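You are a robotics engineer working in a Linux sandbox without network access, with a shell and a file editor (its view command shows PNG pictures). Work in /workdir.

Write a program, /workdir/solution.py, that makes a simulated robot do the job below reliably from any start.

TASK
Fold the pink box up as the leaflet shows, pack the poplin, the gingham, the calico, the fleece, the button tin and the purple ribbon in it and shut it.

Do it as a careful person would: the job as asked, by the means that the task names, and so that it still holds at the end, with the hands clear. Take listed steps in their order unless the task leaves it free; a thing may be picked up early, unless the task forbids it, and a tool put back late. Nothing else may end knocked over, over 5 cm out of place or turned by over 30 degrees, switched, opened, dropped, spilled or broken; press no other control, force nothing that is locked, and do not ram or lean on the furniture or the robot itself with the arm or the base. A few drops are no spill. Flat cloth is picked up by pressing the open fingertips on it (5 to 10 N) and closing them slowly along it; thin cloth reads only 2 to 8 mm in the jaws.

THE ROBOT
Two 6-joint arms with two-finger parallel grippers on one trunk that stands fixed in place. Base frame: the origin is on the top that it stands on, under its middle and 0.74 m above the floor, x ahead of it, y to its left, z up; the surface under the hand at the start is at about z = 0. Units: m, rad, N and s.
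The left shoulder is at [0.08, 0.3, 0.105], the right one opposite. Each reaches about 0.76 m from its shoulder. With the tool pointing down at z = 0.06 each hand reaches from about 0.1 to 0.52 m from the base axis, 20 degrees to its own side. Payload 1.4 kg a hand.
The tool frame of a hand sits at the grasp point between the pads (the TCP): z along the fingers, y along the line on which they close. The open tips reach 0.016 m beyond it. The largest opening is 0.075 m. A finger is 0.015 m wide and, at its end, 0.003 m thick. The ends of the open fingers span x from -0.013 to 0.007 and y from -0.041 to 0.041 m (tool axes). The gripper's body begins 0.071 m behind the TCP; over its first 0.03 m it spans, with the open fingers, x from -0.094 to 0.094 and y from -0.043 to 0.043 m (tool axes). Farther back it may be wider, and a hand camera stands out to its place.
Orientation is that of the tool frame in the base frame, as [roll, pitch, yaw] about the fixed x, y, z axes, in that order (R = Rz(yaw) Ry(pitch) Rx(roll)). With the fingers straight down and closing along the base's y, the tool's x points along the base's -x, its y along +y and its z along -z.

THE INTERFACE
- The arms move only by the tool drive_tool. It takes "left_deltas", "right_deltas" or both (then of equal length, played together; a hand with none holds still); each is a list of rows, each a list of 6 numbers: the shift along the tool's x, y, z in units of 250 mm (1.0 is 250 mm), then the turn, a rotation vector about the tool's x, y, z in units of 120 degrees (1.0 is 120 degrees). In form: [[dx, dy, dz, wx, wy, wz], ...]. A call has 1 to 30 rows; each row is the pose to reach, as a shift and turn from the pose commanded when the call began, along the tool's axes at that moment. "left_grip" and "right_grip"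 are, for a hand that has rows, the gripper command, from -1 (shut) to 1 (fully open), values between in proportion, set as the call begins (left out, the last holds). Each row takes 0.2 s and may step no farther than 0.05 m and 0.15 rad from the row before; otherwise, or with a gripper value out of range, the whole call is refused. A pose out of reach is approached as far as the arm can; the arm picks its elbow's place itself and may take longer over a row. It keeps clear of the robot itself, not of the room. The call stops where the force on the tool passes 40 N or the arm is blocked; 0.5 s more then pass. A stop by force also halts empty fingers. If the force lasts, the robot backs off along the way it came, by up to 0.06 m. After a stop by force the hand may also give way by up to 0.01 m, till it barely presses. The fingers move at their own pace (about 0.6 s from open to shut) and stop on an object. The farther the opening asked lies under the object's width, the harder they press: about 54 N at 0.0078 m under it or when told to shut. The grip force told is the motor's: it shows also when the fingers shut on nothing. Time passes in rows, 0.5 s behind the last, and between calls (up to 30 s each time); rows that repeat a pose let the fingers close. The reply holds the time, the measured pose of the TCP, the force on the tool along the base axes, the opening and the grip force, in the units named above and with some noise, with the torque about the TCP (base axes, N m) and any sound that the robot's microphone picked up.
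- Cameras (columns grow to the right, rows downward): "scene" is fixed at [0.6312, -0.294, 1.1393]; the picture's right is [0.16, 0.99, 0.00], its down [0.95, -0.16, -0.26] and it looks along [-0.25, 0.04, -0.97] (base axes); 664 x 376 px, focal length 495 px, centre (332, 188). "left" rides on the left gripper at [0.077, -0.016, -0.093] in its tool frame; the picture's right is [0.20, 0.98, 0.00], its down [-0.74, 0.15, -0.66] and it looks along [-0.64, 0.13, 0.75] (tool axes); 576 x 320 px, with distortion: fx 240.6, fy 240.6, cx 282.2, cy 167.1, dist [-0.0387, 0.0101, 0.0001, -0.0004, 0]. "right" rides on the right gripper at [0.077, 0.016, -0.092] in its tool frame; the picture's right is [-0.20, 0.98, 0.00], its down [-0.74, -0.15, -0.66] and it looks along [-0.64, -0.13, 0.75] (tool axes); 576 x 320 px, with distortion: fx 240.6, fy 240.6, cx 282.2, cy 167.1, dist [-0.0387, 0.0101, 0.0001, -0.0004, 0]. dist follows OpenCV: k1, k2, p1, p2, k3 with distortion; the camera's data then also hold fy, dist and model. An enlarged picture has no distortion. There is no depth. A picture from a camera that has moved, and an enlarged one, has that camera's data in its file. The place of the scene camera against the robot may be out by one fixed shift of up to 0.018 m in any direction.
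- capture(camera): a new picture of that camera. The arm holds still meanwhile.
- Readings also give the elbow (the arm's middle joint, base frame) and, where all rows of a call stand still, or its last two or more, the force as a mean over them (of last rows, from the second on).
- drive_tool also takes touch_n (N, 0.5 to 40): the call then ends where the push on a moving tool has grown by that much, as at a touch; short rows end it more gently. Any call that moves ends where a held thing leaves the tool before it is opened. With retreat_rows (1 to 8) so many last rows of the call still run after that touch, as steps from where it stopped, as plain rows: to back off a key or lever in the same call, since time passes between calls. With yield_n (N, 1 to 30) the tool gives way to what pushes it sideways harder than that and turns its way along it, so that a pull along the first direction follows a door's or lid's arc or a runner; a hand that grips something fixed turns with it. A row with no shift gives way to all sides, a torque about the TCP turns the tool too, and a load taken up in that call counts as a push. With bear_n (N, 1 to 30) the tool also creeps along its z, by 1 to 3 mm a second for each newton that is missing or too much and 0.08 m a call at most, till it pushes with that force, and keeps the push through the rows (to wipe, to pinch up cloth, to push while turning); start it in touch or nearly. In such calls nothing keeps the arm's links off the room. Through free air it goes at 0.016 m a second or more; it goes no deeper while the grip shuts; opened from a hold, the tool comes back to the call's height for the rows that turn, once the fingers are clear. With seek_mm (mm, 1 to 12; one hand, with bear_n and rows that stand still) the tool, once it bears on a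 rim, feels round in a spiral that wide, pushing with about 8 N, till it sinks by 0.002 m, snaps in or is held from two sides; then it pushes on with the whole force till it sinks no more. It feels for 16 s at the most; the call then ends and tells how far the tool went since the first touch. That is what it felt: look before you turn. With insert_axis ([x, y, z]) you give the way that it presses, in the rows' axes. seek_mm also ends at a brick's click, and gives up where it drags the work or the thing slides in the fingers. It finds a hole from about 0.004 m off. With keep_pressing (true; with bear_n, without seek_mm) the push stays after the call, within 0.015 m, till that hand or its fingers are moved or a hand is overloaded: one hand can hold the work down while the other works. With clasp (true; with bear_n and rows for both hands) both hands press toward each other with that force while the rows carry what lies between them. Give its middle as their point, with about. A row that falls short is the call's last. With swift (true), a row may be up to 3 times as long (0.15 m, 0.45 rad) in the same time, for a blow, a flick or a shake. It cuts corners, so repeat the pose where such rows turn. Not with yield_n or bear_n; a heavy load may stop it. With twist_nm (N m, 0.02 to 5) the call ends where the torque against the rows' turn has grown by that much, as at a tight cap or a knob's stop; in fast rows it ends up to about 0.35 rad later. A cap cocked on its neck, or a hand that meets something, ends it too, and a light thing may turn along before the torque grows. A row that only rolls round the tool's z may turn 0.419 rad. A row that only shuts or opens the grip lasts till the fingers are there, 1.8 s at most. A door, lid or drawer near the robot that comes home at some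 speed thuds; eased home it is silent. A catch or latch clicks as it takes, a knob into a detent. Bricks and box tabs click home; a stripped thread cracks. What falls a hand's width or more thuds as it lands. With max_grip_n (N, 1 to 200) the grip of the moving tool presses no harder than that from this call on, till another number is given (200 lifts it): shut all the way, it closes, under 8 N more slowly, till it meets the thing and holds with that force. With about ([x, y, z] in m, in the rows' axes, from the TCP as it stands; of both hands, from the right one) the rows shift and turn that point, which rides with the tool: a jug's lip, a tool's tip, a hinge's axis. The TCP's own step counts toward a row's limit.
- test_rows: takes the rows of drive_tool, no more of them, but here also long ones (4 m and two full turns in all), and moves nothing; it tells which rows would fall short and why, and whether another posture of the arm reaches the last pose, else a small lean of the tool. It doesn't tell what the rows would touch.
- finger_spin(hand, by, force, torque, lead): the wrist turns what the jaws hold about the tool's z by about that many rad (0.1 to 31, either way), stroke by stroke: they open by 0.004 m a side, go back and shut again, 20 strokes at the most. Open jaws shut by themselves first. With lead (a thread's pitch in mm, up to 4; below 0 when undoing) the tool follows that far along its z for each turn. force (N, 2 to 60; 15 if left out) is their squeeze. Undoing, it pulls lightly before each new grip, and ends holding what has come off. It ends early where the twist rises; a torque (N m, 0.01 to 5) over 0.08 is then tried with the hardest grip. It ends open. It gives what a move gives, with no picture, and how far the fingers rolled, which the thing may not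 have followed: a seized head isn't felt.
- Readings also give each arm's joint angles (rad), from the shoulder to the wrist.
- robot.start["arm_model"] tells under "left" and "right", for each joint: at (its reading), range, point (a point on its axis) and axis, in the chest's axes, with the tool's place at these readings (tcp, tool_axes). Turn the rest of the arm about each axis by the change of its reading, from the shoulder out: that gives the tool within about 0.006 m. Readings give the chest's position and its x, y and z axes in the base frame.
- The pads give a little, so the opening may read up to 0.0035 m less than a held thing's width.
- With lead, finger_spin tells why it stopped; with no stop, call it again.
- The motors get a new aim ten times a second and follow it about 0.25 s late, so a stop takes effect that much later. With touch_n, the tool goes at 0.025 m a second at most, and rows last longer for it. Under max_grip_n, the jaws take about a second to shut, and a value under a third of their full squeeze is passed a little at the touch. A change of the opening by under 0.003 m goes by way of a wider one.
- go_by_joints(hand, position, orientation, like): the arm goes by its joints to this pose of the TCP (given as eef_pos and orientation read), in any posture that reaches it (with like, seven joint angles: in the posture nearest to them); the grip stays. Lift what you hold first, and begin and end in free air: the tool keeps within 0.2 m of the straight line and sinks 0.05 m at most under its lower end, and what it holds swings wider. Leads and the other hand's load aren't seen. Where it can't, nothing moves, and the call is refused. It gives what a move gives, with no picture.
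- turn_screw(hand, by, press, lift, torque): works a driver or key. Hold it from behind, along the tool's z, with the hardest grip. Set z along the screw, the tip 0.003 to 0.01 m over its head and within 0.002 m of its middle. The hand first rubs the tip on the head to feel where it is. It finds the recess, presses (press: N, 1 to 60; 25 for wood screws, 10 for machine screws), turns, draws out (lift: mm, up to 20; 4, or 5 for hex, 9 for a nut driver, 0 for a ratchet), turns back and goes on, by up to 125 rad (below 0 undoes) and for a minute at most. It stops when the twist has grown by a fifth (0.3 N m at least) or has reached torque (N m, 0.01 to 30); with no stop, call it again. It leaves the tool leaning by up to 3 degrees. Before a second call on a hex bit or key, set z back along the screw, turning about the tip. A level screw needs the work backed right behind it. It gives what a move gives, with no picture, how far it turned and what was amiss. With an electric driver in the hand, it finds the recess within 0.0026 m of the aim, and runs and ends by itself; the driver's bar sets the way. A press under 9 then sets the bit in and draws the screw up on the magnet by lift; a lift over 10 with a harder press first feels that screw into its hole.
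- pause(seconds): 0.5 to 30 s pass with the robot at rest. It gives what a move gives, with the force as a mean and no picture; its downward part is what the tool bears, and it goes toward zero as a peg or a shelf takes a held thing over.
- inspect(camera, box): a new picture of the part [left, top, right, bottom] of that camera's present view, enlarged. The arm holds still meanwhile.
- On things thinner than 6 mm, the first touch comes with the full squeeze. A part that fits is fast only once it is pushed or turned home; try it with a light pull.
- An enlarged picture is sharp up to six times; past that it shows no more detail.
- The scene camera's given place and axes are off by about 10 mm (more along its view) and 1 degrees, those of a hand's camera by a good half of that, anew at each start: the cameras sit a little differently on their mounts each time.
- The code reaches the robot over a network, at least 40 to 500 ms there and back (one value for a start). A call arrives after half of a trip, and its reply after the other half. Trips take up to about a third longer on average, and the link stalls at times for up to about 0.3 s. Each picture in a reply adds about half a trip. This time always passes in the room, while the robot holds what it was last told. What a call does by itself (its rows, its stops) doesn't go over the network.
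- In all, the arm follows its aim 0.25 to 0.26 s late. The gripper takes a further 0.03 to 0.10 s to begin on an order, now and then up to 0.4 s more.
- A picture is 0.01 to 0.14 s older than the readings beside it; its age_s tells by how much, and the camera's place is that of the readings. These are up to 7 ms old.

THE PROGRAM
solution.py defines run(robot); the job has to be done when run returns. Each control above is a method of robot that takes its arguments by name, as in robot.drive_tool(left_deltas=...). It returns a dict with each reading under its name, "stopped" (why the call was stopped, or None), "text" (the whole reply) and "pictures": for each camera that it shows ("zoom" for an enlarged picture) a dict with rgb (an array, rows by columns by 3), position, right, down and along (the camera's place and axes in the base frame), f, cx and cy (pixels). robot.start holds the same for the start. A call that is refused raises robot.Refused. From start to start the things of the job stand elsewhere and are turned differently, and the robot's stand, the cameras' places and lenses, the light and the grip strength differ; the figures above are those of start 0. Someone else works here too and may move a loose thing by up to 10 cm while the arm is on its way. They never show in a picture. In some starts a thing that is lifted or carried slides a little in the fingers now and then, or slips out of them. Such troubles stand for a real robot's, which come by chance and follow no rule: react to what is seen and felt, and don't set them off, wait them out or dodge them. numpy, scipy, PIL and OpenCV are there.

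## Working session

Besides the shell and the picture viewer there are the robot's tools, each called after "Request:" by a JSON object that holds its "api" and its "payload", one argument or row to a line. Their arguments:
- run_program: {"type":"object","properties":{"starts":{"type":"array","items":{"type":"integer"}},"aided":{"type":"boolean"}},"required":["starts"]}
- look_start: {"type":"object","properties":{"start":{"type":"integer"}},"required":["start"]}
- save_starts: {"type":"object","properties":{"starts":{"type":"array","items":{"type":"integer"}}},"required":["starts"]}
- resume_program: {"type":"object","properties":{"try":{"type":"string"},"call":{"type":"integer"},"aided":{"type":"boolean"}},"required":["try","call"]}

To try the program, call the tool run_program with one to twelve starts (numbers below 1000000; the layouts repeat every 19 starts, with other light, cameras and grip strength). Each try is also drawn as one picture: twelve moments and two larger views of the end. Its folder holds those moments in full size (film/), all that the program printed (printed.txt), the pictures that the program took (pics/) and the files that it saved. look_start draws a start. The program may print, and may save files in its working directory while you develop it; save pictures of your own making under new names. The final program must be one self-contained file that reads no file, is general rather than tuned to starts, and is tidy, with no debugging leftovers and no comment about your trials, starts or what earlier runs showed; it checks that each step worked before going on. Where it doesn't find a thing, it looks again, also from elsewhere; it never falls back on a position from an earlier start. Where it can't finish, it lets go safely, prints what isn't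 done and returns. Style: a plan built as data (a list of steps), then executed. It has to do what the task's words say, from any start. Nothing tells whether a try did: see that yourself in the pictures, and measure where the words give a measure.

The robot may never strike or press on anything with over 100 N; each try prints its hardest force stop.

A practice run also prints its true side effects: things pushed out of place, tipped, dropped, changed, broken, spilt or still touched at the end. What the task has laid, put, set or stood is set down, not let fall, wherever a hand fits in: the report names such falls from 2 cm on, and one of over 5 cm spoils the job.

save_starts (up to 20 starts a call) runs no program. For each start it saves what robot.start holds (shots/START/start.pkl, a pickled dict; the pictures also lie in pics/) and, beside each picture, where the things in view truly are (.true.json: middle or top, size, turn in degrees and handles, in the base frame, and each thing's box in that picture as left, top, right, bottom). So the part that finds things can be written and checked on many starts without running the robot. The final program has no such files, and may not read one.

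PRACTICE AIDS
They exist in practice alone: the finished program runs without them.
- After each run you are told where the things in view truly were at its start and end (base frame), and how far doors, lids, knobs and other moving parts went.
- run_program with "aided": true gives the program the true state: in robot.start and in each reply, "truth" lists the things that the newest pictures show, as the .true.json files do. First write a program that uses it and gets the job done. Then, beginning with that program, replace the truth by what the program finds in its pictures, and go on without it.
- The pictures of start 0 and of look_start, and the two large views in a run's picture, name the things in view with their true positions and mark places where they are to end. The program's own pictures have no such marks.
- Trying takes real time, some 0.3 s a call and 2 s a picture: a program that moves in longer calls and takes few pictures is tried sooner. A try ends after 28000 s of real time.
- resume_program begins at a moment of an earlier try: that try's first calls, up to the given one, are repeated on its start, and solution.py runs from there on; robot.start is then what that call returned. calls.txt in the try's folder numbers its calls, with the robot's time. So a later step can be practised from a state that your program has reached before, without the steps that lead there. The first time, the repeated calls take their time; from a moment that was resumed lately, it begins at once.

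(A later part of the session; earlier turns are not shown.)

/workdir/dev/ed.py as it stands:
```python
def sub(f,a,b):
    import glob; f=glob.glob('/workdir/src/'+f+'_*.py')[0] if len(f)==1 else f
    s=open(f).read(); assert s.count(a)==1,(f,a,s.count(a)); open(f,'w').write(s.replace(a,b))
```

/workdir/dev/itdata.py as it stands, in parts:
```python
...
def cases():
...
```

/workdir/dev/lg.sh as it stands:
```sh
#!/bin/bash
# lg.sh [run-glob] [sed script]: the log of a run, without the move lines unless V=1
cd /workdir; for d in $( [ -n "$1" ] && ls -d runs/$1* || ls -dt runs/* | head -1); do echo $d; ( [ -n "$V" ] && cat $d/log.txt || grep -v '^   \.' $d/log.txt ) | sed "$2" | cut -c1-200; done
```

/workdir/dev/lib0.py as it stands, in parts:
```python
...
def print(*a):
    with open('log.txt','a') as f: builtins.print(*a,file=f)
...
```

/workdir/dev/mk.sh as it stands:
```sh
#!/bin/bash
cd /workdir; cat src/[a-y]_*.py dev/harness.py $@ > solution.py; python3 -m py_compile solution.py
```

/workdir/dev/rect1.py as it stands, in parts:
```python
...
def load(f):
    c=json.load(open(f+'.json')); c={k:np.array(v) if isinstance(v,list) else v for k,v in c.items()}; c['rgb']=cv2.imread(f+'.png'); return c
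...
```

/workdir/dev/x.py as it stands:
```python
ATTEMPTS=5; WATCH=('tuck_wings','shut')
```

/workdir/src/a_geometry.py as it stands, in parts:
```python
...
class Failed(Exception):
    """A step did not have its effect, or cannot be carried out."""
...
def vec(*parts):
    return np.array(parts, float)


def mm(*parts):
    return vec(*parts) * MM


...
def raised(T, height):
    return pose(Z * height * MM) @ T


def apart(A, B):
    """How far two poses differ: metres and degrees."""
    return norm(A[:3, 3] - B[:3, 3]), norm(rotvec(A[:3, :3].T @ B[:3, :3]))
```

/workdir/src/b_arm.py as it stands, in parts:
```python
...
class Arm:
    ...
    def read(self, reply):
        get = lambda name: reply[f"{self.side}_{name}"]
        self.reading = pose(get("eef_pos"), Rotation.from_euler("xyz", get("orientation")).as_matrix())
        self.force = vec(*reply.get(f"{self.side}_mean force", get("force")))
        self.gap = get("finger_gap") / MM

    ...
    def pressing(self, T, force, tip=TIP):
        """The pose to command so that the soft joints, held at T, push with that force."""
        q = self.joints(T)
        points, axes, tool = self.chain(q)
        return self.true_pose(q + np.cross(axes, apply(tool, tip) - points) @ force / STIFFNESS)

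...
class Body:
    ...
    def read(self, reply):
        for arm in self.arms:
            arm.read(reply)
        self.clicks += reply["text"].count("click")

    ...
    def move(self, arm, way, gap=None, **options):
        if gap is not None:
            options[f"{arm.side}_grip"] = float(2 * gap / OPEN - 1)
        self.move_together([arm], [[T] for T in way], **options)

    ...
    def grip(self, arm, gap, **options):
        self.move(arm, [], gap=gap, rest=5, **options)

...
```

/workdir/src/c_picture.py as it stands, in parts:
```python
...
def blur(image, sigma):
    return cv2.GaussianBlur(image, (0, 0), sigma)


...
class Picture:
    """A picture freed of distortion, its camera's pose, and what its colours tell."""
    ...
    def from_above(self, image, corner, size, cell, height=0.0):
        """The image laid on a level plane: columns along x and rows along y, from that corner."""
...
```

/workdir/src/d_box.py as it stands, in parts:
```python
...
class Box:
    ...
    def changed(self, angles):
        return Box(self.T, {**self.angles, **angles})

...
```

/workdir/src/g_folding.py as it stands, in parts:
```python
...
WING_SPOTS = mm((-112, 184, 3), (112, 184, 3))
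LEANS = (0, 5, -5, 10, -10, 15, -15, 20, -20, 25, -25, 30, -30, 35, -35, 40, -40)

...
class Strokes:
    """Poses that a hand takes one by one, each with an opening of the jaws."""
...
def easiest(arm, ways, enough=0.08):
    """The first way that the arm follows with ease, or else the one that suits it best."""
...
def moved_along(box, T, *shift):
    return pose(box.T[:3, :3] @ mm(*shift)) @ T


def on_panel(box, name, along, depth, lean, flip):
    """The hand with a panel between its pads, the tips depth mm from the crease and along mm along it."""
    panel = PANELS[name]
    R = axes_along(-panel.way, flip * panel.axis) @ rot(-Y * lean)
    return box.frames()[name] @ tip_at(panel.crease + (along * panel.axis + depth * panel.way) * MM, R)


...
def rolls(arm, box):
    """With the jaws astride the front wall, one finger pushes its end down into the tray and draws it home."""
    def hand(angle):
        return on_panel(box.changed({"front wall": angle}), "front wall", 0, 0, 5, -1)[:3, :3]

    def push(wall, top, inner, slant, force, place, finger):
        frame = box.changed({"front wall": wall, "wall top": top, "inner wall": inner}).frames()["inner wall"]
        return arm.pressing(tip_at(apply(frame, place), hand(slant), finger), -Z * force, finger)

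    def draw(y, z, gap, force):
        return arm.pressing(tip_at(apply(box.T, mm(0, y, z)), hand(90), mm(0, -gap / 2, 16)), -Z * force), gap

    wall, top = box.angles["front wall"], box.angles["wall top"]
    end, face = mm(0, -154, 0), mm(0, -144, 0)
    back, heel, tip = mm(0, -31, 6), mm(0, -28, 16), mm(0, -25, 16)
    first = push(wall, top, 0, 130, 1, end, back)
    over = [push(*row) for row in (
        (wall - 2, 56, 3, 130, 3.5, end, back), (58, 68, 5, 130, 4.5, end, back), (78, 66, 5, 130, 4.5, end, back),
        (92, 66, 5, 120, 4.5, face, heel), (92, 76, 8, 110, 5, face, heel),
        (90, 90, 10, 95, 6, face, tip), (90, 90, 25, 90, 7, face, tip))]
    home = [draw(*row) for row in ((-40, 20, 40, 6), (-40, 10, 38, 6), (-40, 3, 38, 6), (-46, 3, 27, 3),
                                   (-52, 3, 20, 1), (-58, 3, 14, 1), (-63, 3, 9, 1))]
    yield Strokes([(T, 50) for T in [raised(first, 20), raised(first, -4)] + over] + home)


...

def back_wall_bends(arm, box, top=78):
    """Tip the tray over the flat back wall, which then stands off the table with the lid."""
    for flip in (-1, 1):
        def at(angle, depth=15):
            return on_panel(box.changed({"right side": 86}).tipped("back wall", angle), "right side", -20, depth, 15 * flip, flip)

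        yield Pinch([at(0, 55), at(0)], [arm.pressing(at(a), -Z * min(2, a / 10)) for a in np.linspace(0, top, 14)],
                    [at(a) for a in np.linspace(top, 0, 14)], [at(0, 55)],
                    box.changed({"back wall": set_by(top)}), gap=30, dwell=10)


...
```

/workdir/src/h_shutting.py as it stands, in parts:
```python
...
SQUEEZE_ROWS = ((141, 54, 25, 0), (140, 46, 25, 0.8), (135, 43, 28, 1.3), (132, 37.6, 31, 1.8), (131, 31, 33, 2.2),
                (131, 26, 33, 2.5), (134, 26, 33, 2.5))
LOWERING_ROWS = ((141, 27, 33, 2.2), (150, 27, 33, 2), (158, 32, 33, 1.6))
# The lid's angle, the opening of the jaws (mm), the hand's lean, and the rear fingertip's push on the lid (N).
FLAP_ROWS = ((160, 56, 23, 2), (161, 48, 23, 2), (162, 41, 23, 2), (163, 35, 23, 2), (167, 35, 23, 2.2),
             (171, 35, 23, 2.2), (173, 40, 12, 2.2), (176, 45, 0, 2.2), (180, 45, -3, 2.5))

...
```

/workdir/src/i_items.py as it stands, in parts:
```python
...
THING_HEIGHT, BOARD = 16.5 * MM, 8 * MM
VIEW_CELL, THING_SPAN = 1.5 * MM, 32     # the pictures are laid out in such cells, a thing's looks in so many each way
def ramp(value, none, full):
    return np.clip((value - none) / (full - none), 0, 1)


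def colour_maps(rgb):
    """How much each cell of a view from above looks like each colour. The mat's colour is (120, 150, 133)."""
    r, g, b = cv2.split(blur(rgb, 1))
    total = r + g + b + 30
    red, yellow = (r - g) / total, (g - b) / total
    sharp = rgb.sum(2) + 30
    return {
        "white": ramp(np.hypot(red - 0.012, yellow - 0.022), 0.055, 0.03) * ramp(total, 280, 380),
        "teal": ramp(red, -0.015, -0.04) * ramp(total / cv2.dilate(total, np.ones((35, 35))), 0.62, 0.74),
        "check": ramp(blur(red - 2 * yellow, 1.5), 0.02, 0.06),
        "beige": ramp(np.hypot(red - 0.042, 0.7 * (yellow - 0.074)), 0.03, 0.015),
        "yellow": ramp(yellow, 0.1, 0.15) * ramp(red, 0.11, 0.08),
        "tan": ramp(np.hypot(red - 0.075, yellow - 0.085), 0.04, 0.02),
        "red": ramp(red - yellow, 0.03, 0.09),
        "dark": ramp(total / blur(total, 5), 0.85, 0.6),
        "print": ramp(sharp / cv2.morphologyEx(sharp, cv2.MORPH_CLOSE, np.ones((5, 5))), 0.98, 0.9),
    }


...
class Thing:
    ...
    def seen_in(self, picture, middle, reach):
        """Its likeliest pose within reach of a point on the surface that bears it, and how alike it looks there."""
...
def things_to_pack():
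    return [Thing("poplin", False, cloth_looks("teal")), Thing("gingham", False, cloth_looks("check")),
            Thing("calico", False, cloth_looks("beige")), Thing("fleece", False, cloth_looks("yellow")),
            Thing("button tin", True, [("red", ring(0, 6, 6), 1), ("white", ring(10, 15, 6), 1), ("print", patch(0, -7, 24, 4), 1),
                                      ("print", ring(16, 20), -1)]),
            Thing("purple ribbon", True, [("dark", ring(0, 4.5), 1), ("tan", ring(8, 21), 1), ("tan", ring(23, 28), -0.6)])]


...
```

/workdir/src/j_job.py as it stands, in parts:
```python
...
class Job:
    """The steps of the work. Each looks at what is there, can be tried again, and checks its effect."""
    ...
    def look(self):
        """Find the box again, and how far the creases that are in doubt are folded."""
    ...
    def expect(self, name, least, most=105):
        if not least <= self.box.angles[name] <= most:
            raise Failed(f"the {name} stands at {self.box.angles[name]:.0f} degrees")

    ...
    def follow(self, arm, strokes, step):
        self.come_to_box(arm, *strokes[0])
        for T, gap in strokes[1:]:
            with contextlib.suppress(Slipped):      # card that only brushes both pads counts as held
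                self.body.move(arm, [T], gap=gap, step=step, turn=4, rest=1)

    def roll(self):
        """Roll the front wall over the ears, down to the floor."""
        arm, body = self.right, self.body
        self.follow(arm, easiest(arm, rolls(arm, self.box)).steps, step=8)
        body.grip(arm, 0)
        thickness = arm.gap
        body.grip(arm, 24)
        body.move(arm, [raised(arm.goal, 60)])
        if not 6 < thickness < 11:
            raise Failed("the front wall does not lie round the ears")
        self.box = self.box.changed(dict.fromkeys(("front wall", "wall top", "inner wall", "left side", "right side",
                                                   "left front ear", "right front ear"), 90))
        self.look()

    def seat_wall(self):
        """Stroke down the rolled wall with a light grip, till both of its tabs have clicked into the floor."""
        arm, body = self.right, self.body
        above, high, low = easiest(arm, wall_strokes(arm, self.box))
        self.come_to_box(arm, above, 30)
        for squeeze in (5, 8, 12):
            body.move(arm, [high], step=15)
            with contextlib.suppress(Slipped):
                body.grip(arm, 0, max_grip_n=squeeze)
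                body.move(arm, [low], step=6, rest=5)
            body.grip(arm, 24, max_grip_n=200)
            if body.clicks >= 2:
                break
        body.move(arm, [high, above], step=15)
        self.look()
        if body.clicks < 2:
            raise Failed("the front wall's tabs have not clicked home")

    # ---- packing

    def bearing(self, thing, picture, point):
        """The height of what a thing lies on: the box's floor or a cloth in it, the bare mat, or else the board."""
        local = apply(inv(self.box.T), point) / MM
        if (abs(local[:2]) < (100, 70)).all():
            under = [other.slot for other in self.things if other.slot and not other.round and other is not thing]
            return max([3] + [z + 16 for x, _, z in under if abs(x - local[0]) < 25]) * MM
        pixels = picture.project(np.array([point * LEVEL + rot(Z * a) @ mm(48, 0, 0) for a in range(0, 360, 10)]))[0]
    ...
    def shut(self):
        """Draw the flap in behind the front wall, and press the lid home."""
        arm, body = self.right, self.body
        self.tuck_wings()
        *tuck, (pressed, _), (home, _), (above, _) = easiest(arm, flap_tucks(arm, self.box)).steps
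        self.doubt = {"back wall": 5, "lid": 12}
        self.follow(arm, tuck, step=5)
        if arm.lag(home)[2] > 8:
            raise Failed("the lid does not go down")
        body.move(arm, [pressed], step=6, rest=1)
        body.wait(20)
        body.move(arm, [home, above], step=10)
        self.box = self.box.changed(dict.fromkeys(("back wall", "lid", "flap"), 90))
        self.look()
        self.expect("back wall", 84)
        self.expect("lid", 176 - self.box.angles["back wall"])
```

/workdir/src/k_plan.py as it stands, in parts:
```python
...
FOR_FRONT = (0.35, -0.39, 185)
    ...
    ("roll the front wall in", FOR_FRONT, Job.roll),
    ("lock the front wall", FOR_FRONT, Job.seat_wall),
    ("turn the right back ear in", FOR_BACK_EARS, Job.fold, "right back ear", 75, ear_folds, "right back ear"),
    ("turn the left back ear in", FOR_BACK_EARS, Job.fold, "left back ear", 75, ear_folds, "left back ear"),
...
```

```bash
cd /workdir; cat > /tmp/e.py <<'EOF'
exec(open('/workdir/dev/ed.py').read())
s=open('/workdir/src/g_folding.py').read()
a=s.index('    wall, top = box.angles["front wall"], box.angles["wall top"]\n    end'); b=s.index("def back_wall_bends")
s=s[:a]+'''    wall, top, inner = (box.angles[name] for name in ROLLED)
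    end, face = mm(0, -154, 0), mm(0, -144, 0)
    back, heel, tip = mm(0, -31, 6), mm(0, -28, 16), mm(0, -25, 16)
    if inner < 30:
        rows = ((wall, top, 0, 130, 2, end, back), (wall - 2, 56, 3, 130, 3.5, end, back), (58, 68, 5, 130, 4.5, end, back),
                (78, 66, 5, 130, 4.5, end, back), (92, 66, 5, 120, 4.5, face, heel), (92, 76, 8, 110, 5, face, heel),
                (90, 90, 10, 95, 6, face, tip))
    else:
        rows = ((wall, top, inner, 115, 1, face, heel), (70, top, inner, 115, 3, face, heel), (92, top, inner, 105, 4, face, heel))
    over = [push(*row) for row in rows + ((90, 90, 25, 90, 7, face, tip),)]
    home = [draw(*row) for row in ((-40, 20, 40, 6), (-40, 11, 38, 5), (-46, 12, 27, 1.5), (-52, 13, 20, 0.5),
                                   (-58, 13, 14, 0.5), (-63, 13, 9, 0.5))]
    yield Strokes([(T, 50) for T in [raised(over[0], 22)] + over] + home)


def wall_strokes(arm, box):
    for lean, flip in itertools.product(LEANS, (-1, 1)):
        T = moved_along(box, on_panel(box, "front wall", 0, 14, 5 + lean, flip), 0, 3.3, 0)
        yield [raised(T, 45), T, arm.pressing(raised(T, -8), -Z * 13)]


'''+s[b:]
s=s.replace('''LEANS = (0, 5''','''ROLLED = {"front wall": 90, "wall top": 85, "inner wall": 95}
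UNROLLED = {"front wall": 52, "wall top": 56, "inner wall": 61}     # how the wall springs back if it does not lock
LEANS = (0, 5''')
open('/workdir/src/g_folding.py','w').write(s)
s=open('/workdir/src/j_job.py').read()
a=s.index("    def roll(self)"); b=s.index("    # ---- packing")
s=s[:a]+'''    def roll(self):
        """Roll the front wall over the ears, and stroke it down with a light grip till both tabs have clicked."""
        arm, body = self.right, self.body
        rolled = self.box.changed({**ROLLED, **dict.fromkeys(("left side", "right side", "left front ear", "right front ear"), 90)})
        above, high, low = easiest(arm, wall_strokes(arm, rolled), 0.03)
        if self.box.angles["front wall"] < 75:
            self.follow(arm, easiest(arm, rolls(arm, self.box)).steps, step=8)
        else:
            self.follow(arm, [(above, 30), (high, 30)], step=15)
        self.box, self.before, self.doubt = rolled, rolled.changed(UNROLLED), {"front wall": 10}
        for squeeze in (5, 8, 12):
            with contextlib.suppress(Slipped):
                body.grip(arm, 0, max_grip_n=squeeze)
                if not 6 < arm.gap < 13:
                    raise Failed("the front wall does not lie round the ears")
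                body.move(arm, [low], step=6, rest=5)
            body.grip(arm, 20, max_grip_n=200)
            body.move(arm, [high], step=15)
            if body.clicks >= 2:
                break
        else:
            raise Failed("the front wall's tabs have not clicked home")
        body.move(arm, [above], step=15)
        self.before, self.doubt = rolled, {}
        self.look()

'''+s[b:]
s=s.replace('''        self.expect("lid", 176 - self.box.angles["back wall"])''','''        self.expect("lid", 176 - self.box.angles["back wall"], 180)''')
open('/workdir/src/j_job.py','w').write(s)
sub('k','''    ("lock the front wall", FOR_FRONT, Job.seat_wall),
''','')
sub('h','''(131, 26, 33, 2.5), (134, 26, 33, 2.5))
LOWERING_ROWS = ((141, 27, 33, 2.2), (150, 27, 33, 2), (158, 32, 33, 1.6))''','''(131, 25.5, 33, 2.5), (134, 25, 33, 2.5))
LOWERING_ROWS = ((141, 26, 33, 2.3), (150, 27, 33, 2), (158, 32, 33, 1.6))''')
sub('h','''# The lid's angle, the opening of the jaws (mm), the hand's lean, and the rear fingertip's push on the lid (N).
FLAP_ROWS = ((160, 56, 23, 2), (161, 48, 23, 2), (162, 41, 23, 2), (163, 35, 23, 2), (167, 35, 23, 2.2),
             (171, 35, 23, 2.2), (173, 40, 12, 2.2), (176, 45, 0, 2.2), (180, 45, -3, 2.5))''','''# The lid's angle, the opening of the jaws (mm), the hand's lean, and its push down and to the front (N).
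FLAP_ROWS = ((159, 56, 25, 2, 0), (160, 48, 25, 2, -0.3), (161, 41, 25, 2, -0.6), (163, 35, 25, 2, -0.6),
             (167, 35, 25, 2.2, -0.6), (171, 35, 25, 2.2, -0.3), (173, 40, 12, 2.2, 0), (176, 45, 0, 2.2, 0),
             (180, 45, -3, 2.5, 0))''')
EOF
python3 /tmp/e.py; echo "ATTEMPTS=1; LAST=10" > dev/x.py; dev/mk.sh dev/x.py
```

```text
(no output)
```

Request:
{"api": "resume_program", "payload": {
  "try": "084_start15",
  "call": 315,
  "aided": true
}}

```text
start 15: the program ran to its end; ended at 629 s after 28 calls; force stops 0; side effects: none; picture: runs/085_start15/film.png
truly, at the start (base frame, m): pink box middle [0.313, -0.298, 0.002], turned 84.0 degrees; poplin middle [0.279, 0.215, 0.016], turned -35.0 degrees; gingham middle [0.367, 0.146, 0.016], turned -40.0 degrees; calico middle [0.231, 0.153, 0.016], turned -41.0 degrees; fleece middle [0.32, 0.084, 0.016], turned -36.0 degrees; button tin middle [0.189, 0.087, 0.017], turned -38.0 degrees; purple ribbon middle [0.268, 0.026, 0.017], turned -38.0 degrees; pink box front wall middle [0.404, -0.308, 0.002], turned to -0.0 degrees (shut 90.0, open 0.0); pink box wall top middle [0.426, -0.311, 0.002], turned to -0.0 degrees (shut 90.0, open 0.0); pink box inner wall middle [0.448, -0.313, 0.002], turned to 0.0 degrees (shut 90.0, open 0.0); pink box right front ear middle [0.418, -0.188, 0.002], turned to 0.0 degrees (shut 90.0, open 0.0); pink box left front ear middle [0.391, -0.429, 0.002], turned to 0.0 degrees (shut 90.0, open 0.0); pink box right side middle [0.326, -0.178, 0.002], turned to 0.0 degrees (shut 90.0, open 0.0); pink box left side middle [0.299, -0.418, 0.002], turned to 0.0 degrees (shut 90.0, open 0.0); pink box back wall middle [0.222, -0.288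, 0.002], turned to -0.0 degrees (shut 90.0, open 0.0); pink box right back ear middle [0.236, -0.168, 0.002], turned to 0.0 degrees (shut 90.0, open 0.0)
truly, at the end (base frame, m): pink box middle [0.35, -0.401, 0.002], turned -174.0 degrees; poplin middle [0.279, 0.215, 0.016], turned -35.0 degrees; pink box inside top [0.351, -0.403, 0.003], turned -174.0 degrees; gingham middle [0.367, 0.146, 0.016], turned -40.0 degrees; calico middle [0.231, 0.153, 0.016], turned -41.0 degrees; fleece middle [0.32, 0.084, 0.016], turned -36.0 degrees; button tin middle [0.189, 0.087, 0.017], turned -38.0 degrees; purple ribbon middle [0.268, 0.026, 0.017], turned -38.0 degrees; pink box wall top middle [0.343, -0.333, 0.041], turned to 80.3 degrees (shut 90.0, open 0.0); pink box front wall middle [0.343, -0.33, 0.021], turned to 89.3 degrees (shut 90.0, open 0.0); pink box inner wall middle [0.343, -0.337, 0.023], turned to 98.5 degrees (shut 90.0, open 0.0); pink box right side middle [0.25, -0.412, 0.021], turned to 91.2 degrees (shut 90.0, open 0.0); pink box left side middle [0.451, -0.39, 0.021], turned to 91.2 degrees (shut 90.0, open 0.0); pink box right back ear middle [0.253, -0.502, 0.021], turned to -16.3 degrees (shut 90.0, open 0.0); pink box back wall middle [0.36, -0.492, 0.002], turned to -0.0 degrees (shut 90.0, open 0.0); pink box left back ear middle [0.467, -0.479, 0.021], turned to -16.2 degrees (shut 90.0, open 0.0)
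truly, parts that move: pink box front wall turns from 90 (shut) to 0 (open) degrees: -0 at the start, -0.1 to 89.9 on the way, 89.3 at the end; pink box wall top turns from 90 (shut) to 0 (open) degrees: -0 at the start, -0 to 98.3 on the way, 80.3 at the end; pink box inner wall turns from 90 (shut) to 0 (open) degrees: 0 at the start, 0 to 108.7 on the way, 98.5 at the end; pink box right front ear turns from 90 (shut) to 0 (open) degrees: 0 at the start, -32.5 to 149.3 on the way, 89.5 at the end; pink box left front ear turns from 90 (shut) to 0 (open) degrees: 0 at the start, -32.4 to 151.7 on the way, 89.5 at the end; pink box right side turns from 90 (shut) to 0 (open) degrees: 0 at the start, 0 to 149.1 on the way, 91.2 at the end; pink box left side turns from 90 (shut) to 0 (open) degrees: 0 at the start, 0 to 149 on the way, 91.2 at the end; pink box back wall turns from 90 (shut) to 0 (open) degrees: -0 at the start, -1 to 2.5 on the way, -0 at the end
```

```bash
cd /workdir; cat > dev/l3.sh <<'EOF'
#!/bin/bash
V=1 /workdir/dev/lg.sh "$1" | grep -v '^STOP.*left the tool\|  way\|FAILED.*slipped' | sed 's/ \(LS\|RS\|LBE\|RBE\|LFE\|RFE\)-\?[0-9]*//g' | cut -c1-160
EOF
chmod +x dev/l3.sh; dev/l3.sh
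```

```text
runs/085_start15
resumed 084_start15/state_590.8_0.3133.pkl 590.8
  chk 319 0.90 d2/0.0 E[355 -401 -174.0] | T[353 -401 -174.0 0] FW48 WT41
   . 320 follow r tip (-1 -122 88) lag (0 -0 4) F (-1 -0 2) gap 49.9 T[353 -401 -174.0 0] FW47 WT41
   . 321 follow r tip (-2 -113 86) lag (0 -7 9) F (-0 -2 3) gap 49.9 T[353 -401 -174.0 0] FW44 WT53 IW3
   . 322 follow r tip (-2 -99 82) lag (1 -10 13) F (0 -1 3) gap 49.7 T[353 -401 -174.0 0] FW45 WT67 IW6
   . 323 follow r tip (-2 -76 76) lag (1 -9 12) F (1 -1 3) gap 49.9 T[353 -401 -174.0 0] FW60 WT77 IW8
   . 324 follow r tip (-2 -62 64) lag (-1 -4 7) F (-2 2 3) gap 49.9 T[353 -401 -174.0 0] FW80 WT80 IW8
   . 325 follow r tip (-2 -61 52) lag (-3 0 6) F (-1 1 3) gap 49.9 T[353 -401 -174.0 0] FW83 WT87 IW9
   . 326 follow r tip (-2 -61 38) lag (-6 5 7) F (-1 1 6) gap 49.9 T[353 -401 -174.0 0] FW86 WT95 IW10
   . 327 follow r tip (-2 -62 32) lag (-8 8 13) F (-0 1 8) gap 50.1 T[353 -401 -174.0 0] FW86 WT95 IW14
   . 328 follow r tip (-2 -58 25) lag (-6 3 15) F (-1 -0 5) gap 40.0 T[353 -398 -174.0 0] FW89 WT98 IW21
   . 329 follow r tip (-2 -57 14) lag (-6 3 10) F (-2 0 5) gap 38.6 T[352 -394 -174.0 0] FW89 WT98 IW28
   . 330 follow r tip (2 -59 12) lag (0 0 0) F (1 -1 -1) gap 30.4 T[349 -396 -175.0 1] FW88 WT94 IW51
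   . 331 follow r tip (0 -61 14) lag (-0 1 1) F (-0 0 0) gap 22.3 T[350 -399 -175.0 2] FW88 WT97 IW60
   . 332 follow r tip (0 -61 15) lag (-0 4 3) F (-1 0 1) gap 16.6 T[351 -401 -175.0 3] FW88 WT81 IW85 BW2
   . 333 follow r tip (-1 -64 14) lag (0 0 0) F (1 -0 0) gap 9.2 T[353 -401 -174.0 1] FW90 WT71 IW109
   . 334 grip r tip (-1 -64 14) lag (-0 -0 -0) F (-0 0 0) gap 9.2 T[353 -401 -174.0 1] FW90 WT72 IW109
NOTE 335 heard: click, click
   . 335 roll r tip (2 -66 6) lag (-9 5 18) F (0 1 11) gap 9.2 T[350 -401 -174.0 0] FW90 WT80 IW100
   . 336 grip r tip (4 -67 1) lag (-7 4 13) F (0 0 8) gap 20.2 T[350 -401 -174.0 0] FW89 WT80 IW98
   . 337 roll r tip (2 -67 12) lag (2 1 -3) F (0 -0 -2) gap 20.2 T[350 -401 -174.0 0] FW89 WT80 IW98
   . 338 roll r tip (1 -68 57) lag (1 0 -3) F (-0 1 -1) gap 20.2 T[350 -401 -174.0 0] FW89 WT80 IW98
 fit 342 0.88 d5/0.4 E[352 -404 -173.6] | T[350 -401 -174.0 0] FW89 WT80 IW98
== 10 roll the front wall in call 343 t 628.9
```

```bash
cd /workdir; cat dev/load.py dev/it3.py dev/itdata.py; grep -h "  see " runs/084_start[26]/log.txt | cut -c1-110
```

```text
import glob,pickle,json,time,sys
for _f in sorted(glob.glob('/workdir/src/[a-y]_*.py')): exec(compile(open(_f).read(),_f,'exec'))
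np.set_printoptions(precision=2,suppress=True,linewidth=200)
exec(open('/workdir/dev/load.py').read()); exec(open('/workdir/dev/itdata.py').read())
t0=time.time()
for tag,p,t in cases():
    o=[]; sc='s' in tag
    if sys.argv[1]=='s' and not sc or sys.argv[1]=='h' and sc: continue
    for it in things_to_pack():
        if it.name not in t: o.append(None); continue
        c=vec(*t[it.name]['centre'][:2],.008)
        T,s=it.seen_in(p,vec(.3,0,.008),(.25,.5)) if sc else it.seen_in(p,c,.12)
        o.append(((T[:2,3]-c[:2])*1e3,wrap(yaw_of(T)-t[it.name]['yaw'],180),s))
    m=np.median([x[0] for x in o if x and x[2]>.15] or [[0,0]],0)
    print('%5s'%tag,' | '.join('%3.0f %3.0f %.2f'%(norm(x[0]-m),x[1],x[2]) if x else ' '*12 for x in o))
print(time.time()-t0)
G=['poplin','gingham','calico','fleece','button tin','purple ribbon']
def cases():
    for d in sorted(glob.glob('/workdir/shots/*'),key=lambda d:int(d.split('/')[-1])):
        st=pickle.load(open(d+'/start.pkl','rb'))
        for c in ('scene','left','right'):
            t=json.load(open(f'{d}/pics/000_{c}.true.json')); t=t if isinstance(t,list) else t['things']
            t={x['name']:x for x in t}
            if c=='scene': yield d.split('/')[-1]+c[0],Picture(st['pictures'][c]),t
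    for f in sorted(glob.glob('/workdir/runs/*/survey.pkl')):
        pics,truth,T=pickle.load(open(f,'rb'))
        for i,(tag,p) in enumerate(pics): yield f.split('start')[1].split('/')[0]+tag[0]+str(i),Picture(p),truth
  see 634 poplin 0.90 (342 150 8) 105 d (-1 1) | T ('(353 139 16)', -77.0, 0)
  see 634 gingham 0.82 (368 42 8) 98 d (-1 1) | T ('(372 29 16)', -82.0, 0)
  see 634 calico 0.85 (270 135 8) 98 d (2 1) | T ('(276 125 16)', -83.0, 0)
  see 634 fleece 0.82 (289 24 8) 105 d (-2 -1) | T ('(295 15 16)', -78.0, 0)
  see 634 button tin 0.77 (188 111 8) -75 d (1 1) | T ('(200 105 17)', -80.0, 0)
  see 634 purple ribbon 0.86 (208 12 8) -15 d (-1 -1) | T ('(218 7 17)', -80.0, 0)
  see 637 poplin 0.91 (337 151 8) 105 d (-1 -1) | T ('(353 139 16)', -77.0, 0)
  see 649 poplin 0.75 (315 -117 51) 0 d (-2 -1) | T ('(327 -124 59)', -2.0, 1)
  see 656 poplin 0.65 (316 -115 3) 0 d (1 1) | T ('(326 -124 11)', -2.0, 0)
  see 661 gingham 0.90 (360 37 8) 98 d (-1 1) | T ('(372 29 16)', -82.0, 0)
  see 677 gingham 0.76 (346 -15 8) 60 d (-1 1) | T ('(352 -24 16)', -120.0, 0)
  see 680 gingham 0.84 (343 -11 0) 60 d (4 4) | T ('(352 -24 16)', -120.0, 0)
  see 696 gingham 0.91 (343 -17 8) 60 d (-2 -2) | T ('(354 -26 16)', -121.0, 11)
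  see 709 gingham 0.36 (318 -116 51) 172 d (-1 1) | T ('(326 -125 60)', 178.0, 11)
  see 716 gingham 0.44 (320 -114 19) 0 d (-1 -1) | T ('(329 -124 27)', 177.0, 0)
  see 720 calico 0.59 (262 130 8) 98 d (1 1) | T ('(277 125 16)', -83.0, 0)
  see 731 calico 0.78 (317 -172 52) 0 d (1 1) | T ('(324 -181 62)', 179.0, 1)
  see 738 calico 0.80 (319 -172 3) 0 d (1 1) | T ('(326 -181 11)', 179.0, 0)
  see 742 fleece 0.75 (279 23 8) 98 d (-1 1) | T ('(290 17 16)', -83.0, 0)
  see 754 fleece 0.71 (316 -172 51) 0 d (-1 1) | T ('(323 -181 61)', 179.0, 0)
  see 761 fleece 0.86 (318 -172 19) 0 d (1 1) | T ('(324 -181 27)', 179.0, 0)
  see 766 button tin 0.59 (186 110 8) -75 d (-1 1) | T ('(201 105 17)', -80.0, 0)
  see 775 button tin 0.63 (292 -231 52) -165 d (2 1) | T ('(294 -238 61)', -171.0, 1)
  see 782 button tin 0.88 (292 -231 3) -165 d (-1 -1) | T ('(295 -238 12)', -171.0, 0)
  see 786 purple ribbon 0.98 (208 13 8) -15 d (1 1) | T ('(219 6 17)', -80.0, 0)
  see 798 purple ribbon 0.93 (346 -233 52) -15 d (1 -1) | T ('(348 -241 62)', -131.0, 1)
  see 805 purple ribbon 0.97 (345 -233 3) -15 d (-1 -1) | T ('(349 -241 12)', -131.0, 0)
  see 606 poplin 0.88 (208 166 8) 38 d (-1 1) | T ('(204 159 16)', 40.0, 0)
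  see 606 gingham 0.79 (298 232 8) 38 d (-1 1) | T ('(294 226 16)', 35.0, 0)
  see 606 calico 0.88 (257 104 8) 38 d (1 -1) | T ('(251 97 16)', 34.0, 0)
  see 606 fleece 0.88 (346 171 8) 38 d (-1 1) | T ('(341 164 16)', 39.0, 0)
  see 606 button tin 0.77 (307 46 8) 30 d (-1 -1) | T ('(303 38 17)', 37.0, 0)
  see 606 purple ribbon 0.83 (386 107 8) -15 d (1 -1) | T ('(383 99 17)', 37.0, 0)
  see 610 poplin 0.87 (208 166 8) 38 d (1 -1) | T ('(204 159 16)', 40.0, 0)
  see 619 poplin 0.75 (316 -114 50) 0 d (-1 1) | T ('(313 -123 58)', 1.0, 0)
  see 626 poplin 0.70 (319 -116 3) 0 d (-1 -1) | T ('(315 -124 11)', 1.0, 0)
  see 631 gingham 0.85 (295 233 8) 38 d (-1 -1) | T ('(294 226 16)', 35.0, 0)
  see 643 gingham 0.59 (318 -114 52) 172 d (1 1) | T ('(317 -123 60)', -3.0, 0)
  see 650 gingham 0.44 (314 -117 19) 172 d (1 -1) | T ('(316 -123 27)', -3.0, 0)
  see 656 calico 0.82 (253 104 8) 38 d (-1 -1) | T ('(251 97 16)', 34.0, 0)
  see 666 calico 0.69 (316 -172 50) 0 d (-1 1) | T ('(313 -182 59)', -4.0, 1)
  see 673 calico 0.69 (316 -172 3) 0 d (1 -1) | T ('(313 -181 11)', -4.0, 0)
  see 678 fleece 0.92 (345 173 8) 38 d (-1 1) | T ('(341 164 16)', 39.0, 0)
  see 688 fleece 0.79 (318 -172 52) 0 d (1 1) | T ('(314 -181 60)', 0.0, 0)
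  see 695 fleece 0.89 (318 -171 19) 0 d (1 1) | T ('(313 -180 27)', 0.0, 0)
  see 701 button tin 0.66 (307 47 8) 45 d (-1 -1) | T ('(303 38 17)', 37.0, 0)
  see 710 button tin 0.55 (292 -231 51) 0 d (4 -1) | T ('(284 -239 60)', 0.0, 0)
  see 717 button tin 0.58 (291 -231 3) 0 d (1 -1) | T ('(284 -239 12)', 0.0, 0)
  see 721 purple ribbon 0.96 (385 109 8) -15 d (-1 1) | T ('(383 99 17)', 37.0, 0)
  see 731 purple ribbon 0.95 (342 -233 50) -15 d (-2 -1) | T ('(339 -241 57)', -1.0, 0)
  see 738 purple ribbon 0.99 (344 -232 3) -15 d (1 -1) | T ('(339 -240 12)', -1.0, 0)
```

```bash
cd /workdir; cat > /tmp/g.py <<'EOF'
exec(open('/workdir/dev/load.py').read()); exec(open('/workdir/dev/itdata.py').read())
tiles=[]
def tile(p,c):
    size=np.int32([110,110]); rgb=p.from_above(p.balanced,c[:2]-size/2*VIEW_CELL,size,VIEW_CELL,c[2]+THING_HEIGHT)
    r,g,b=cv2.split(blur(rgb,2)); t=r+g+b+30; red,yel=(r-g)/t,(g-b)/t
    G=rgb[...,1]; tex=blur(abs(G-blur(G,1.5)),2)/blur(G,2)
    g3=lambda m:np.dstack([m*255]*3)
    tiles.append(np.vstack([rgb,g3(colour_maps(rgb)['check']),g3(ramp(red,0,.25)),g3(ramp(-yel,-.02,.08)),g3(ramp(tex,0,.1)),g3(ramp(t,200,800))]))
for f in sorted(glob.glob('/workdir/runs/08[14]*/see_*_gin.pkl')):
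    n,p,m,reach,T,l,t=pickle.load(open(f,'rb'))
    if l<.7: tile(Picture(p),T[:3,3])
for tag,p,t in cases():
    if tag in('0s','3s','9s','12s','20s','27s','31s','35s') and 'gingham' in t: tile(p,vec(*t['gingham']['centre'][:2],.008))
cv2.imwrite('/tmp/a.png',np.clip(np.hstack(tiles),0,255).astype(np.uint8)[...,::-1])
EOF
python3 /tmp/g.py
```

```text
/tmp/g.py:6: RuntimeWarning: divide by zero encountered in divide
  G=rgb[...,1]; tex=blur(abs(G-blur(G,1.5)),2)/blur(G,2)
/tmp/g.py:6: RuntimeWarning: invalid value encountered in divide
  G=rgb[...,1]; tex=blur(abs(G-blur(G,1.5)),2)/blur(G,2)
/tmp/g.py:14: RuntimeWarning: invalid value encountered in cast
  cv2.imwrite('/tmp/a.png',np.clip(np.hstack(tiles),0,255).astype(np.uint8)[...,::-1])
```

View /tmp/a.png

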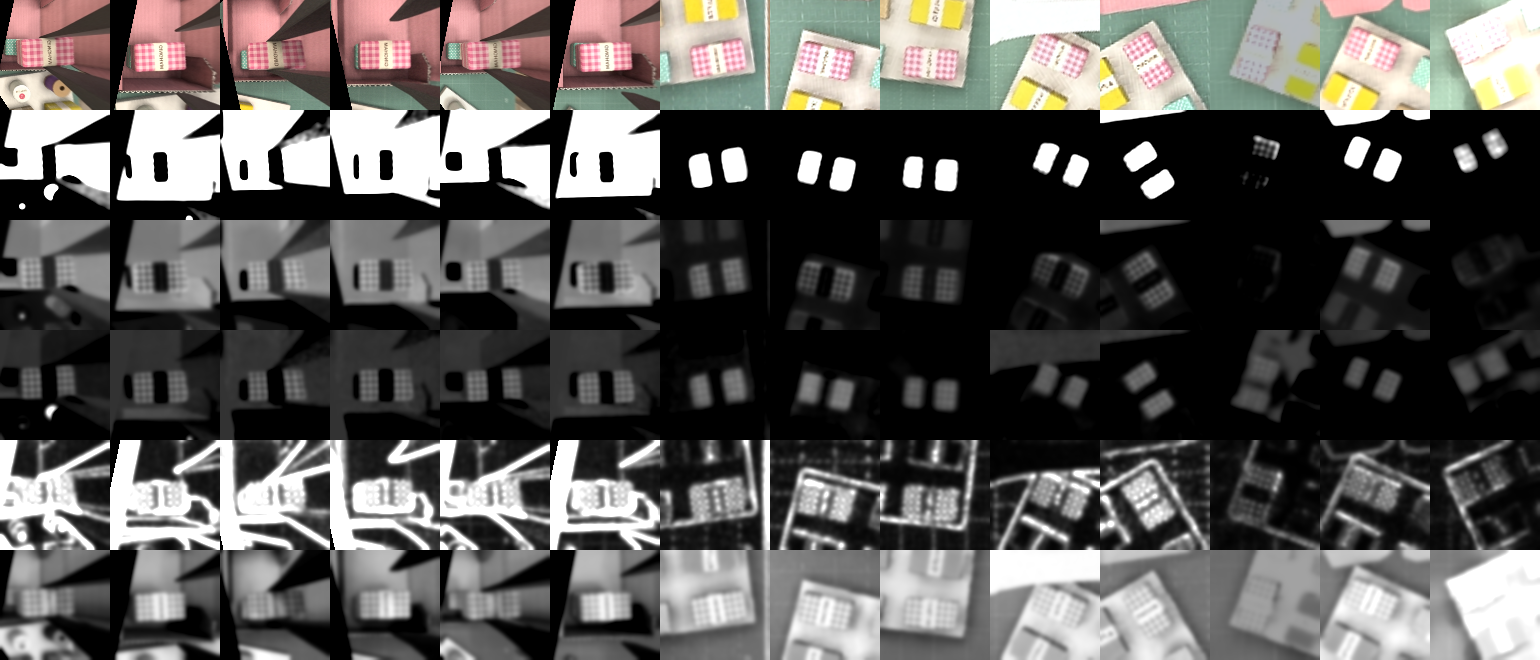

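```bash
cd /workdir; cat > /tmp/e.py <<'EOF'
exec(open('/workdir/dev/ed.py').read())
sub('i','''        "check": ramp(blur(red - 2 * yellow, 1.5), 0.02, 0.06),''','''        "check": ramp(blur(red - 2 * yellow, 1.5), 0.02, 0.06) * ramp(palest, 0.1, 0.07),''')
sub('i','''    sharp = rgb.sum(2) + 30
''','''    sharp = rgb.sum(2) + 30
    palest = cv2.morphologyEx((rgb[..., 0] - rgb[..., 1]) / sharp, cv2.MORPH_OPEN, np.ones((7, 7)))
''')
EOF
python3 /tmp/e.py; python3 /tmp/g.py 2>/dev/null; cat > dev/it5.py <<'EOF'
exec(open('/workdir/dev/load.py').read())
for f in sorted(glob.glob('/workdir/runs/%s/see_*_%s.pkl'%tuple(sys.argv[1:3]))):
    n,p,m,reach,T,l,t=pickle.load(open(f,'rb')); it=[x for x in things_to_pack() if x.name==n][0]
    T2,l2=it.seen_in(Picture(p),m,reach); print(f[14:],'%.2f -> %.2f d%.0f'%(l,l2,apart(T,T2)[0]*1e3))
EOF
python3 dev/it5.py '08[14]*' gin; python3 dev/it3.py s | cut -c1-6,21-34 | paste - - - - - -
```

```text
081_start0/see_0556_gin.pkl 0.78 -> 0.80 d3
081_start0/see_0580_gin.pkl 0.77 -> 0.56 d6
081_start0/see_0588_gin.pkl 0.53 -> 0.23 d11
081_start0/see_0595_gin.pkl 0.43 -> 0.31 d9
084_start2/see_0634_gin.pkl 0.82 -> 0.81 d2
084_start2/see_0661_gin.pkl 0.90 -> 0.90 d0
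084_start2/see_0677_gin.pkl 0.76 -> 0.78 d0
084_start2/see_0680_gin.pkl 0.84 -> 0.79 d2
084_start2/see_0696_gin.pkl 0.91 -> 0.86 d0
084_start2/see_0709_gin.pkl 0.36 -> 0.06 d3
084_start2/see_0716_gin.pkl 0.44 -> 0.18 d0
084_start6/see_0606_gin.pkl 0.79 -> 0.02 d11
084_start6/see_0631_gin.pkl 0.85 -> 0.80 d0
084_start6/see_0643_gin.pkl 0.59 -> 0.31 d2
084_start6/see_0650_gin.pkl 0.44 -> 0.38 d1
   0s    3   2 0.75 	   1s    1   1 0.69 	   2s    2  -0 0.76 	   3s    1   3 0.81 	   4s    0  -4 0.55 	   5s  267  -8 0.20 
   6s  552 -42 0.05 	   7s    2   2 0.83 	   8s    3  -3 0.72 	   9s    2   2 0.87 	  10s   32 -38 0.08 	  11s    2   2 0.84 
  12s    5  -0 0.91 	  13s    2  -1 0.85 	  14s    3   2 0.67 	  15s    1   2 0.77 	  16s    2  -3 0.86 	  17s    0   2 0.83 
  18s    1   4 0.62 	  19s    2   2 0.62 	  20s    1   1 0.87 	  21s    3  -0 0.89 	  22s    0   3 0.69 	  23s   11  56 0.06 
  24s    9   0 0.70 	  25s    1   2 0.28 	  26s   15  10 0.08 	  27s  402  27 0.04 	  28s    2   2 0.89 	  29s    4  -0 0.22 
  30s    3   2 0.75 	  31s    4  -0 0.54 	  32s    1  -1 0.82 	  33s    4   2 0.87 	  34s    4   2 0.77 	  35s    2   4 0.41 
  36s    2   2 0.30 	  37s    3   4 0.82 	 11s0    2   2 0.76 	 12s0    4  -0 0.87 	 17s0    3   2 0.86 	  6s0  267 -35 0.03 
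  8s0    4  -3 0.79 	  9s0    3   2 0.89 	66.076			
```

View /tmp/a.png

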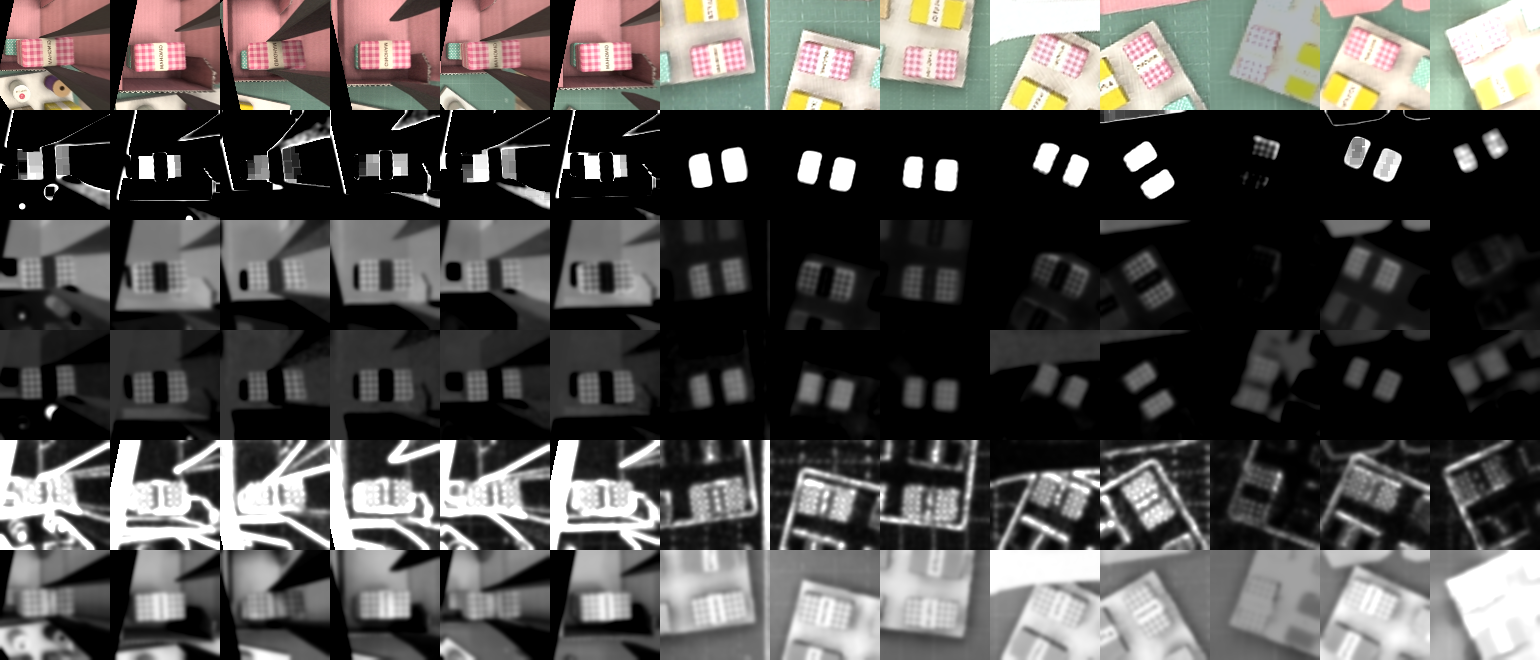

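```bash
cd /workdir; cat > /tmp/e.py <<'EOF'
exec(open('/workdir/dev/ed.py').read())
sub('i','''ramp(palest, 0.1, 0.07),''','''np.interp(pattern, (0.012, 0.03), (0.4, 1)),''')
sub('i','''    palest = cv2.morphologyEx((rgb[..., 0] - rgb[..., 1]) / sharp, cv2.MORPH_OPEN, np.ones((7, 7)))
''','''    pattern = cv2.morphologyEx(blur(abs(rgb[..., 1] - blur(g, 1.1)), 2) / (g + 10), cv2.MORPH_OPEN, np.ones((11, 11)))
''')
EOF
python3 /tmp/e.py; python3 dev/it5.py '08[14]*' gin; python3 dev/it3.py s | cut -c1-6,21-34 | paste - - - - - -
```

```text
081_start0/see_0556_gin.pkl 0.78 -> 0.80 d3
081_start0/see_0580_gin.pkl 0.77 -> 0.84 d8
081_start0/see_0588_gin.pkl 0.53 -> 0.59 d10
081_start0/see_0595_gin.pkl 0.43 -> 0.49 d9
084_start2/see_0634_gin.pkl 0.82 -> 0.82 d0
084_start2/see_0661_gin.pkl 0.90 -> 0.90 d0
084_start2/see_0677_gin.pkl 0.76 -> 0.76 d0
084_start2/see_0680_gin.pkl 0.84 -> 0.84 d0
084_start2/see_0696_gin.pkl 0.91 -> 0.91 d0
084_start2/see_0709_gin.pkl 0.36 -> 0.36 d0
084_start2/see_0716_gin.pkl 0.44 -> 0.50 d5
084_start6/see_0606_gin.pkl 0.79 -> 0.79 d0
084_start6/see_0631_gin.pkl 0.85 -> 0.85 d2
084_start6/see_0643_gin.pkl 0.59 -> 0.61 d0
084_start6/see_0650_gin.pkl 0.44 -> 0.48 d3
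   0s    3   2 0.75 	   1s    0   1 0.83 	   2s    2  -0 0.82 	   3s    1   3 0.81 	   4s    1   4 0.54 	   5s    9 -22 0.06 
   6s    1   2 0.81 	   7s    2   2 0.83 	   8s    3  -3 0.80 	   9s    2   2 0.87 	  10s   32 -38 0.08 	  11s    2   2 0.84 
  12s    5  -0 0.91 	  13s    2  -1 0.86 	  14s    3   2 0.65 	  15s    1   2 0.81 	  16s    2  -3 0.86 	  17s    0   2 0.83 
  18s    2   4 0.75 	  19s    2   2 0.85 	  20s    1   1 0.87 	  21s    3  -0 0.89 	  22s    0   3 0.69 	  23s   12  56 0.08 
  24s    7   0 0.62 	  25s    1   2 0.76 	  26s  543 -50 0.09 	  27s  548  64 0.04 	  28s    2   2 0.89 	  29s    4  -0 0.21 
  30s    3   2 0.84 	  31s    4  -0 0.90 	  32s    1  -1 0.81 	  33s    4   2 0.87 	  34s    4   2 0.78 	  35s    2   4 0.30 
  36s    2   2 0.76 	  37s    3   4 0.84 	 11s0    2   2 0.74 	 12s0    4  -0 0.87 	 17s0    3   2 0.86 	  6s0    1   2 0.78 
  8s0    3  -3 0.82 	  9s0    3   2 0.89 	68.430			
```

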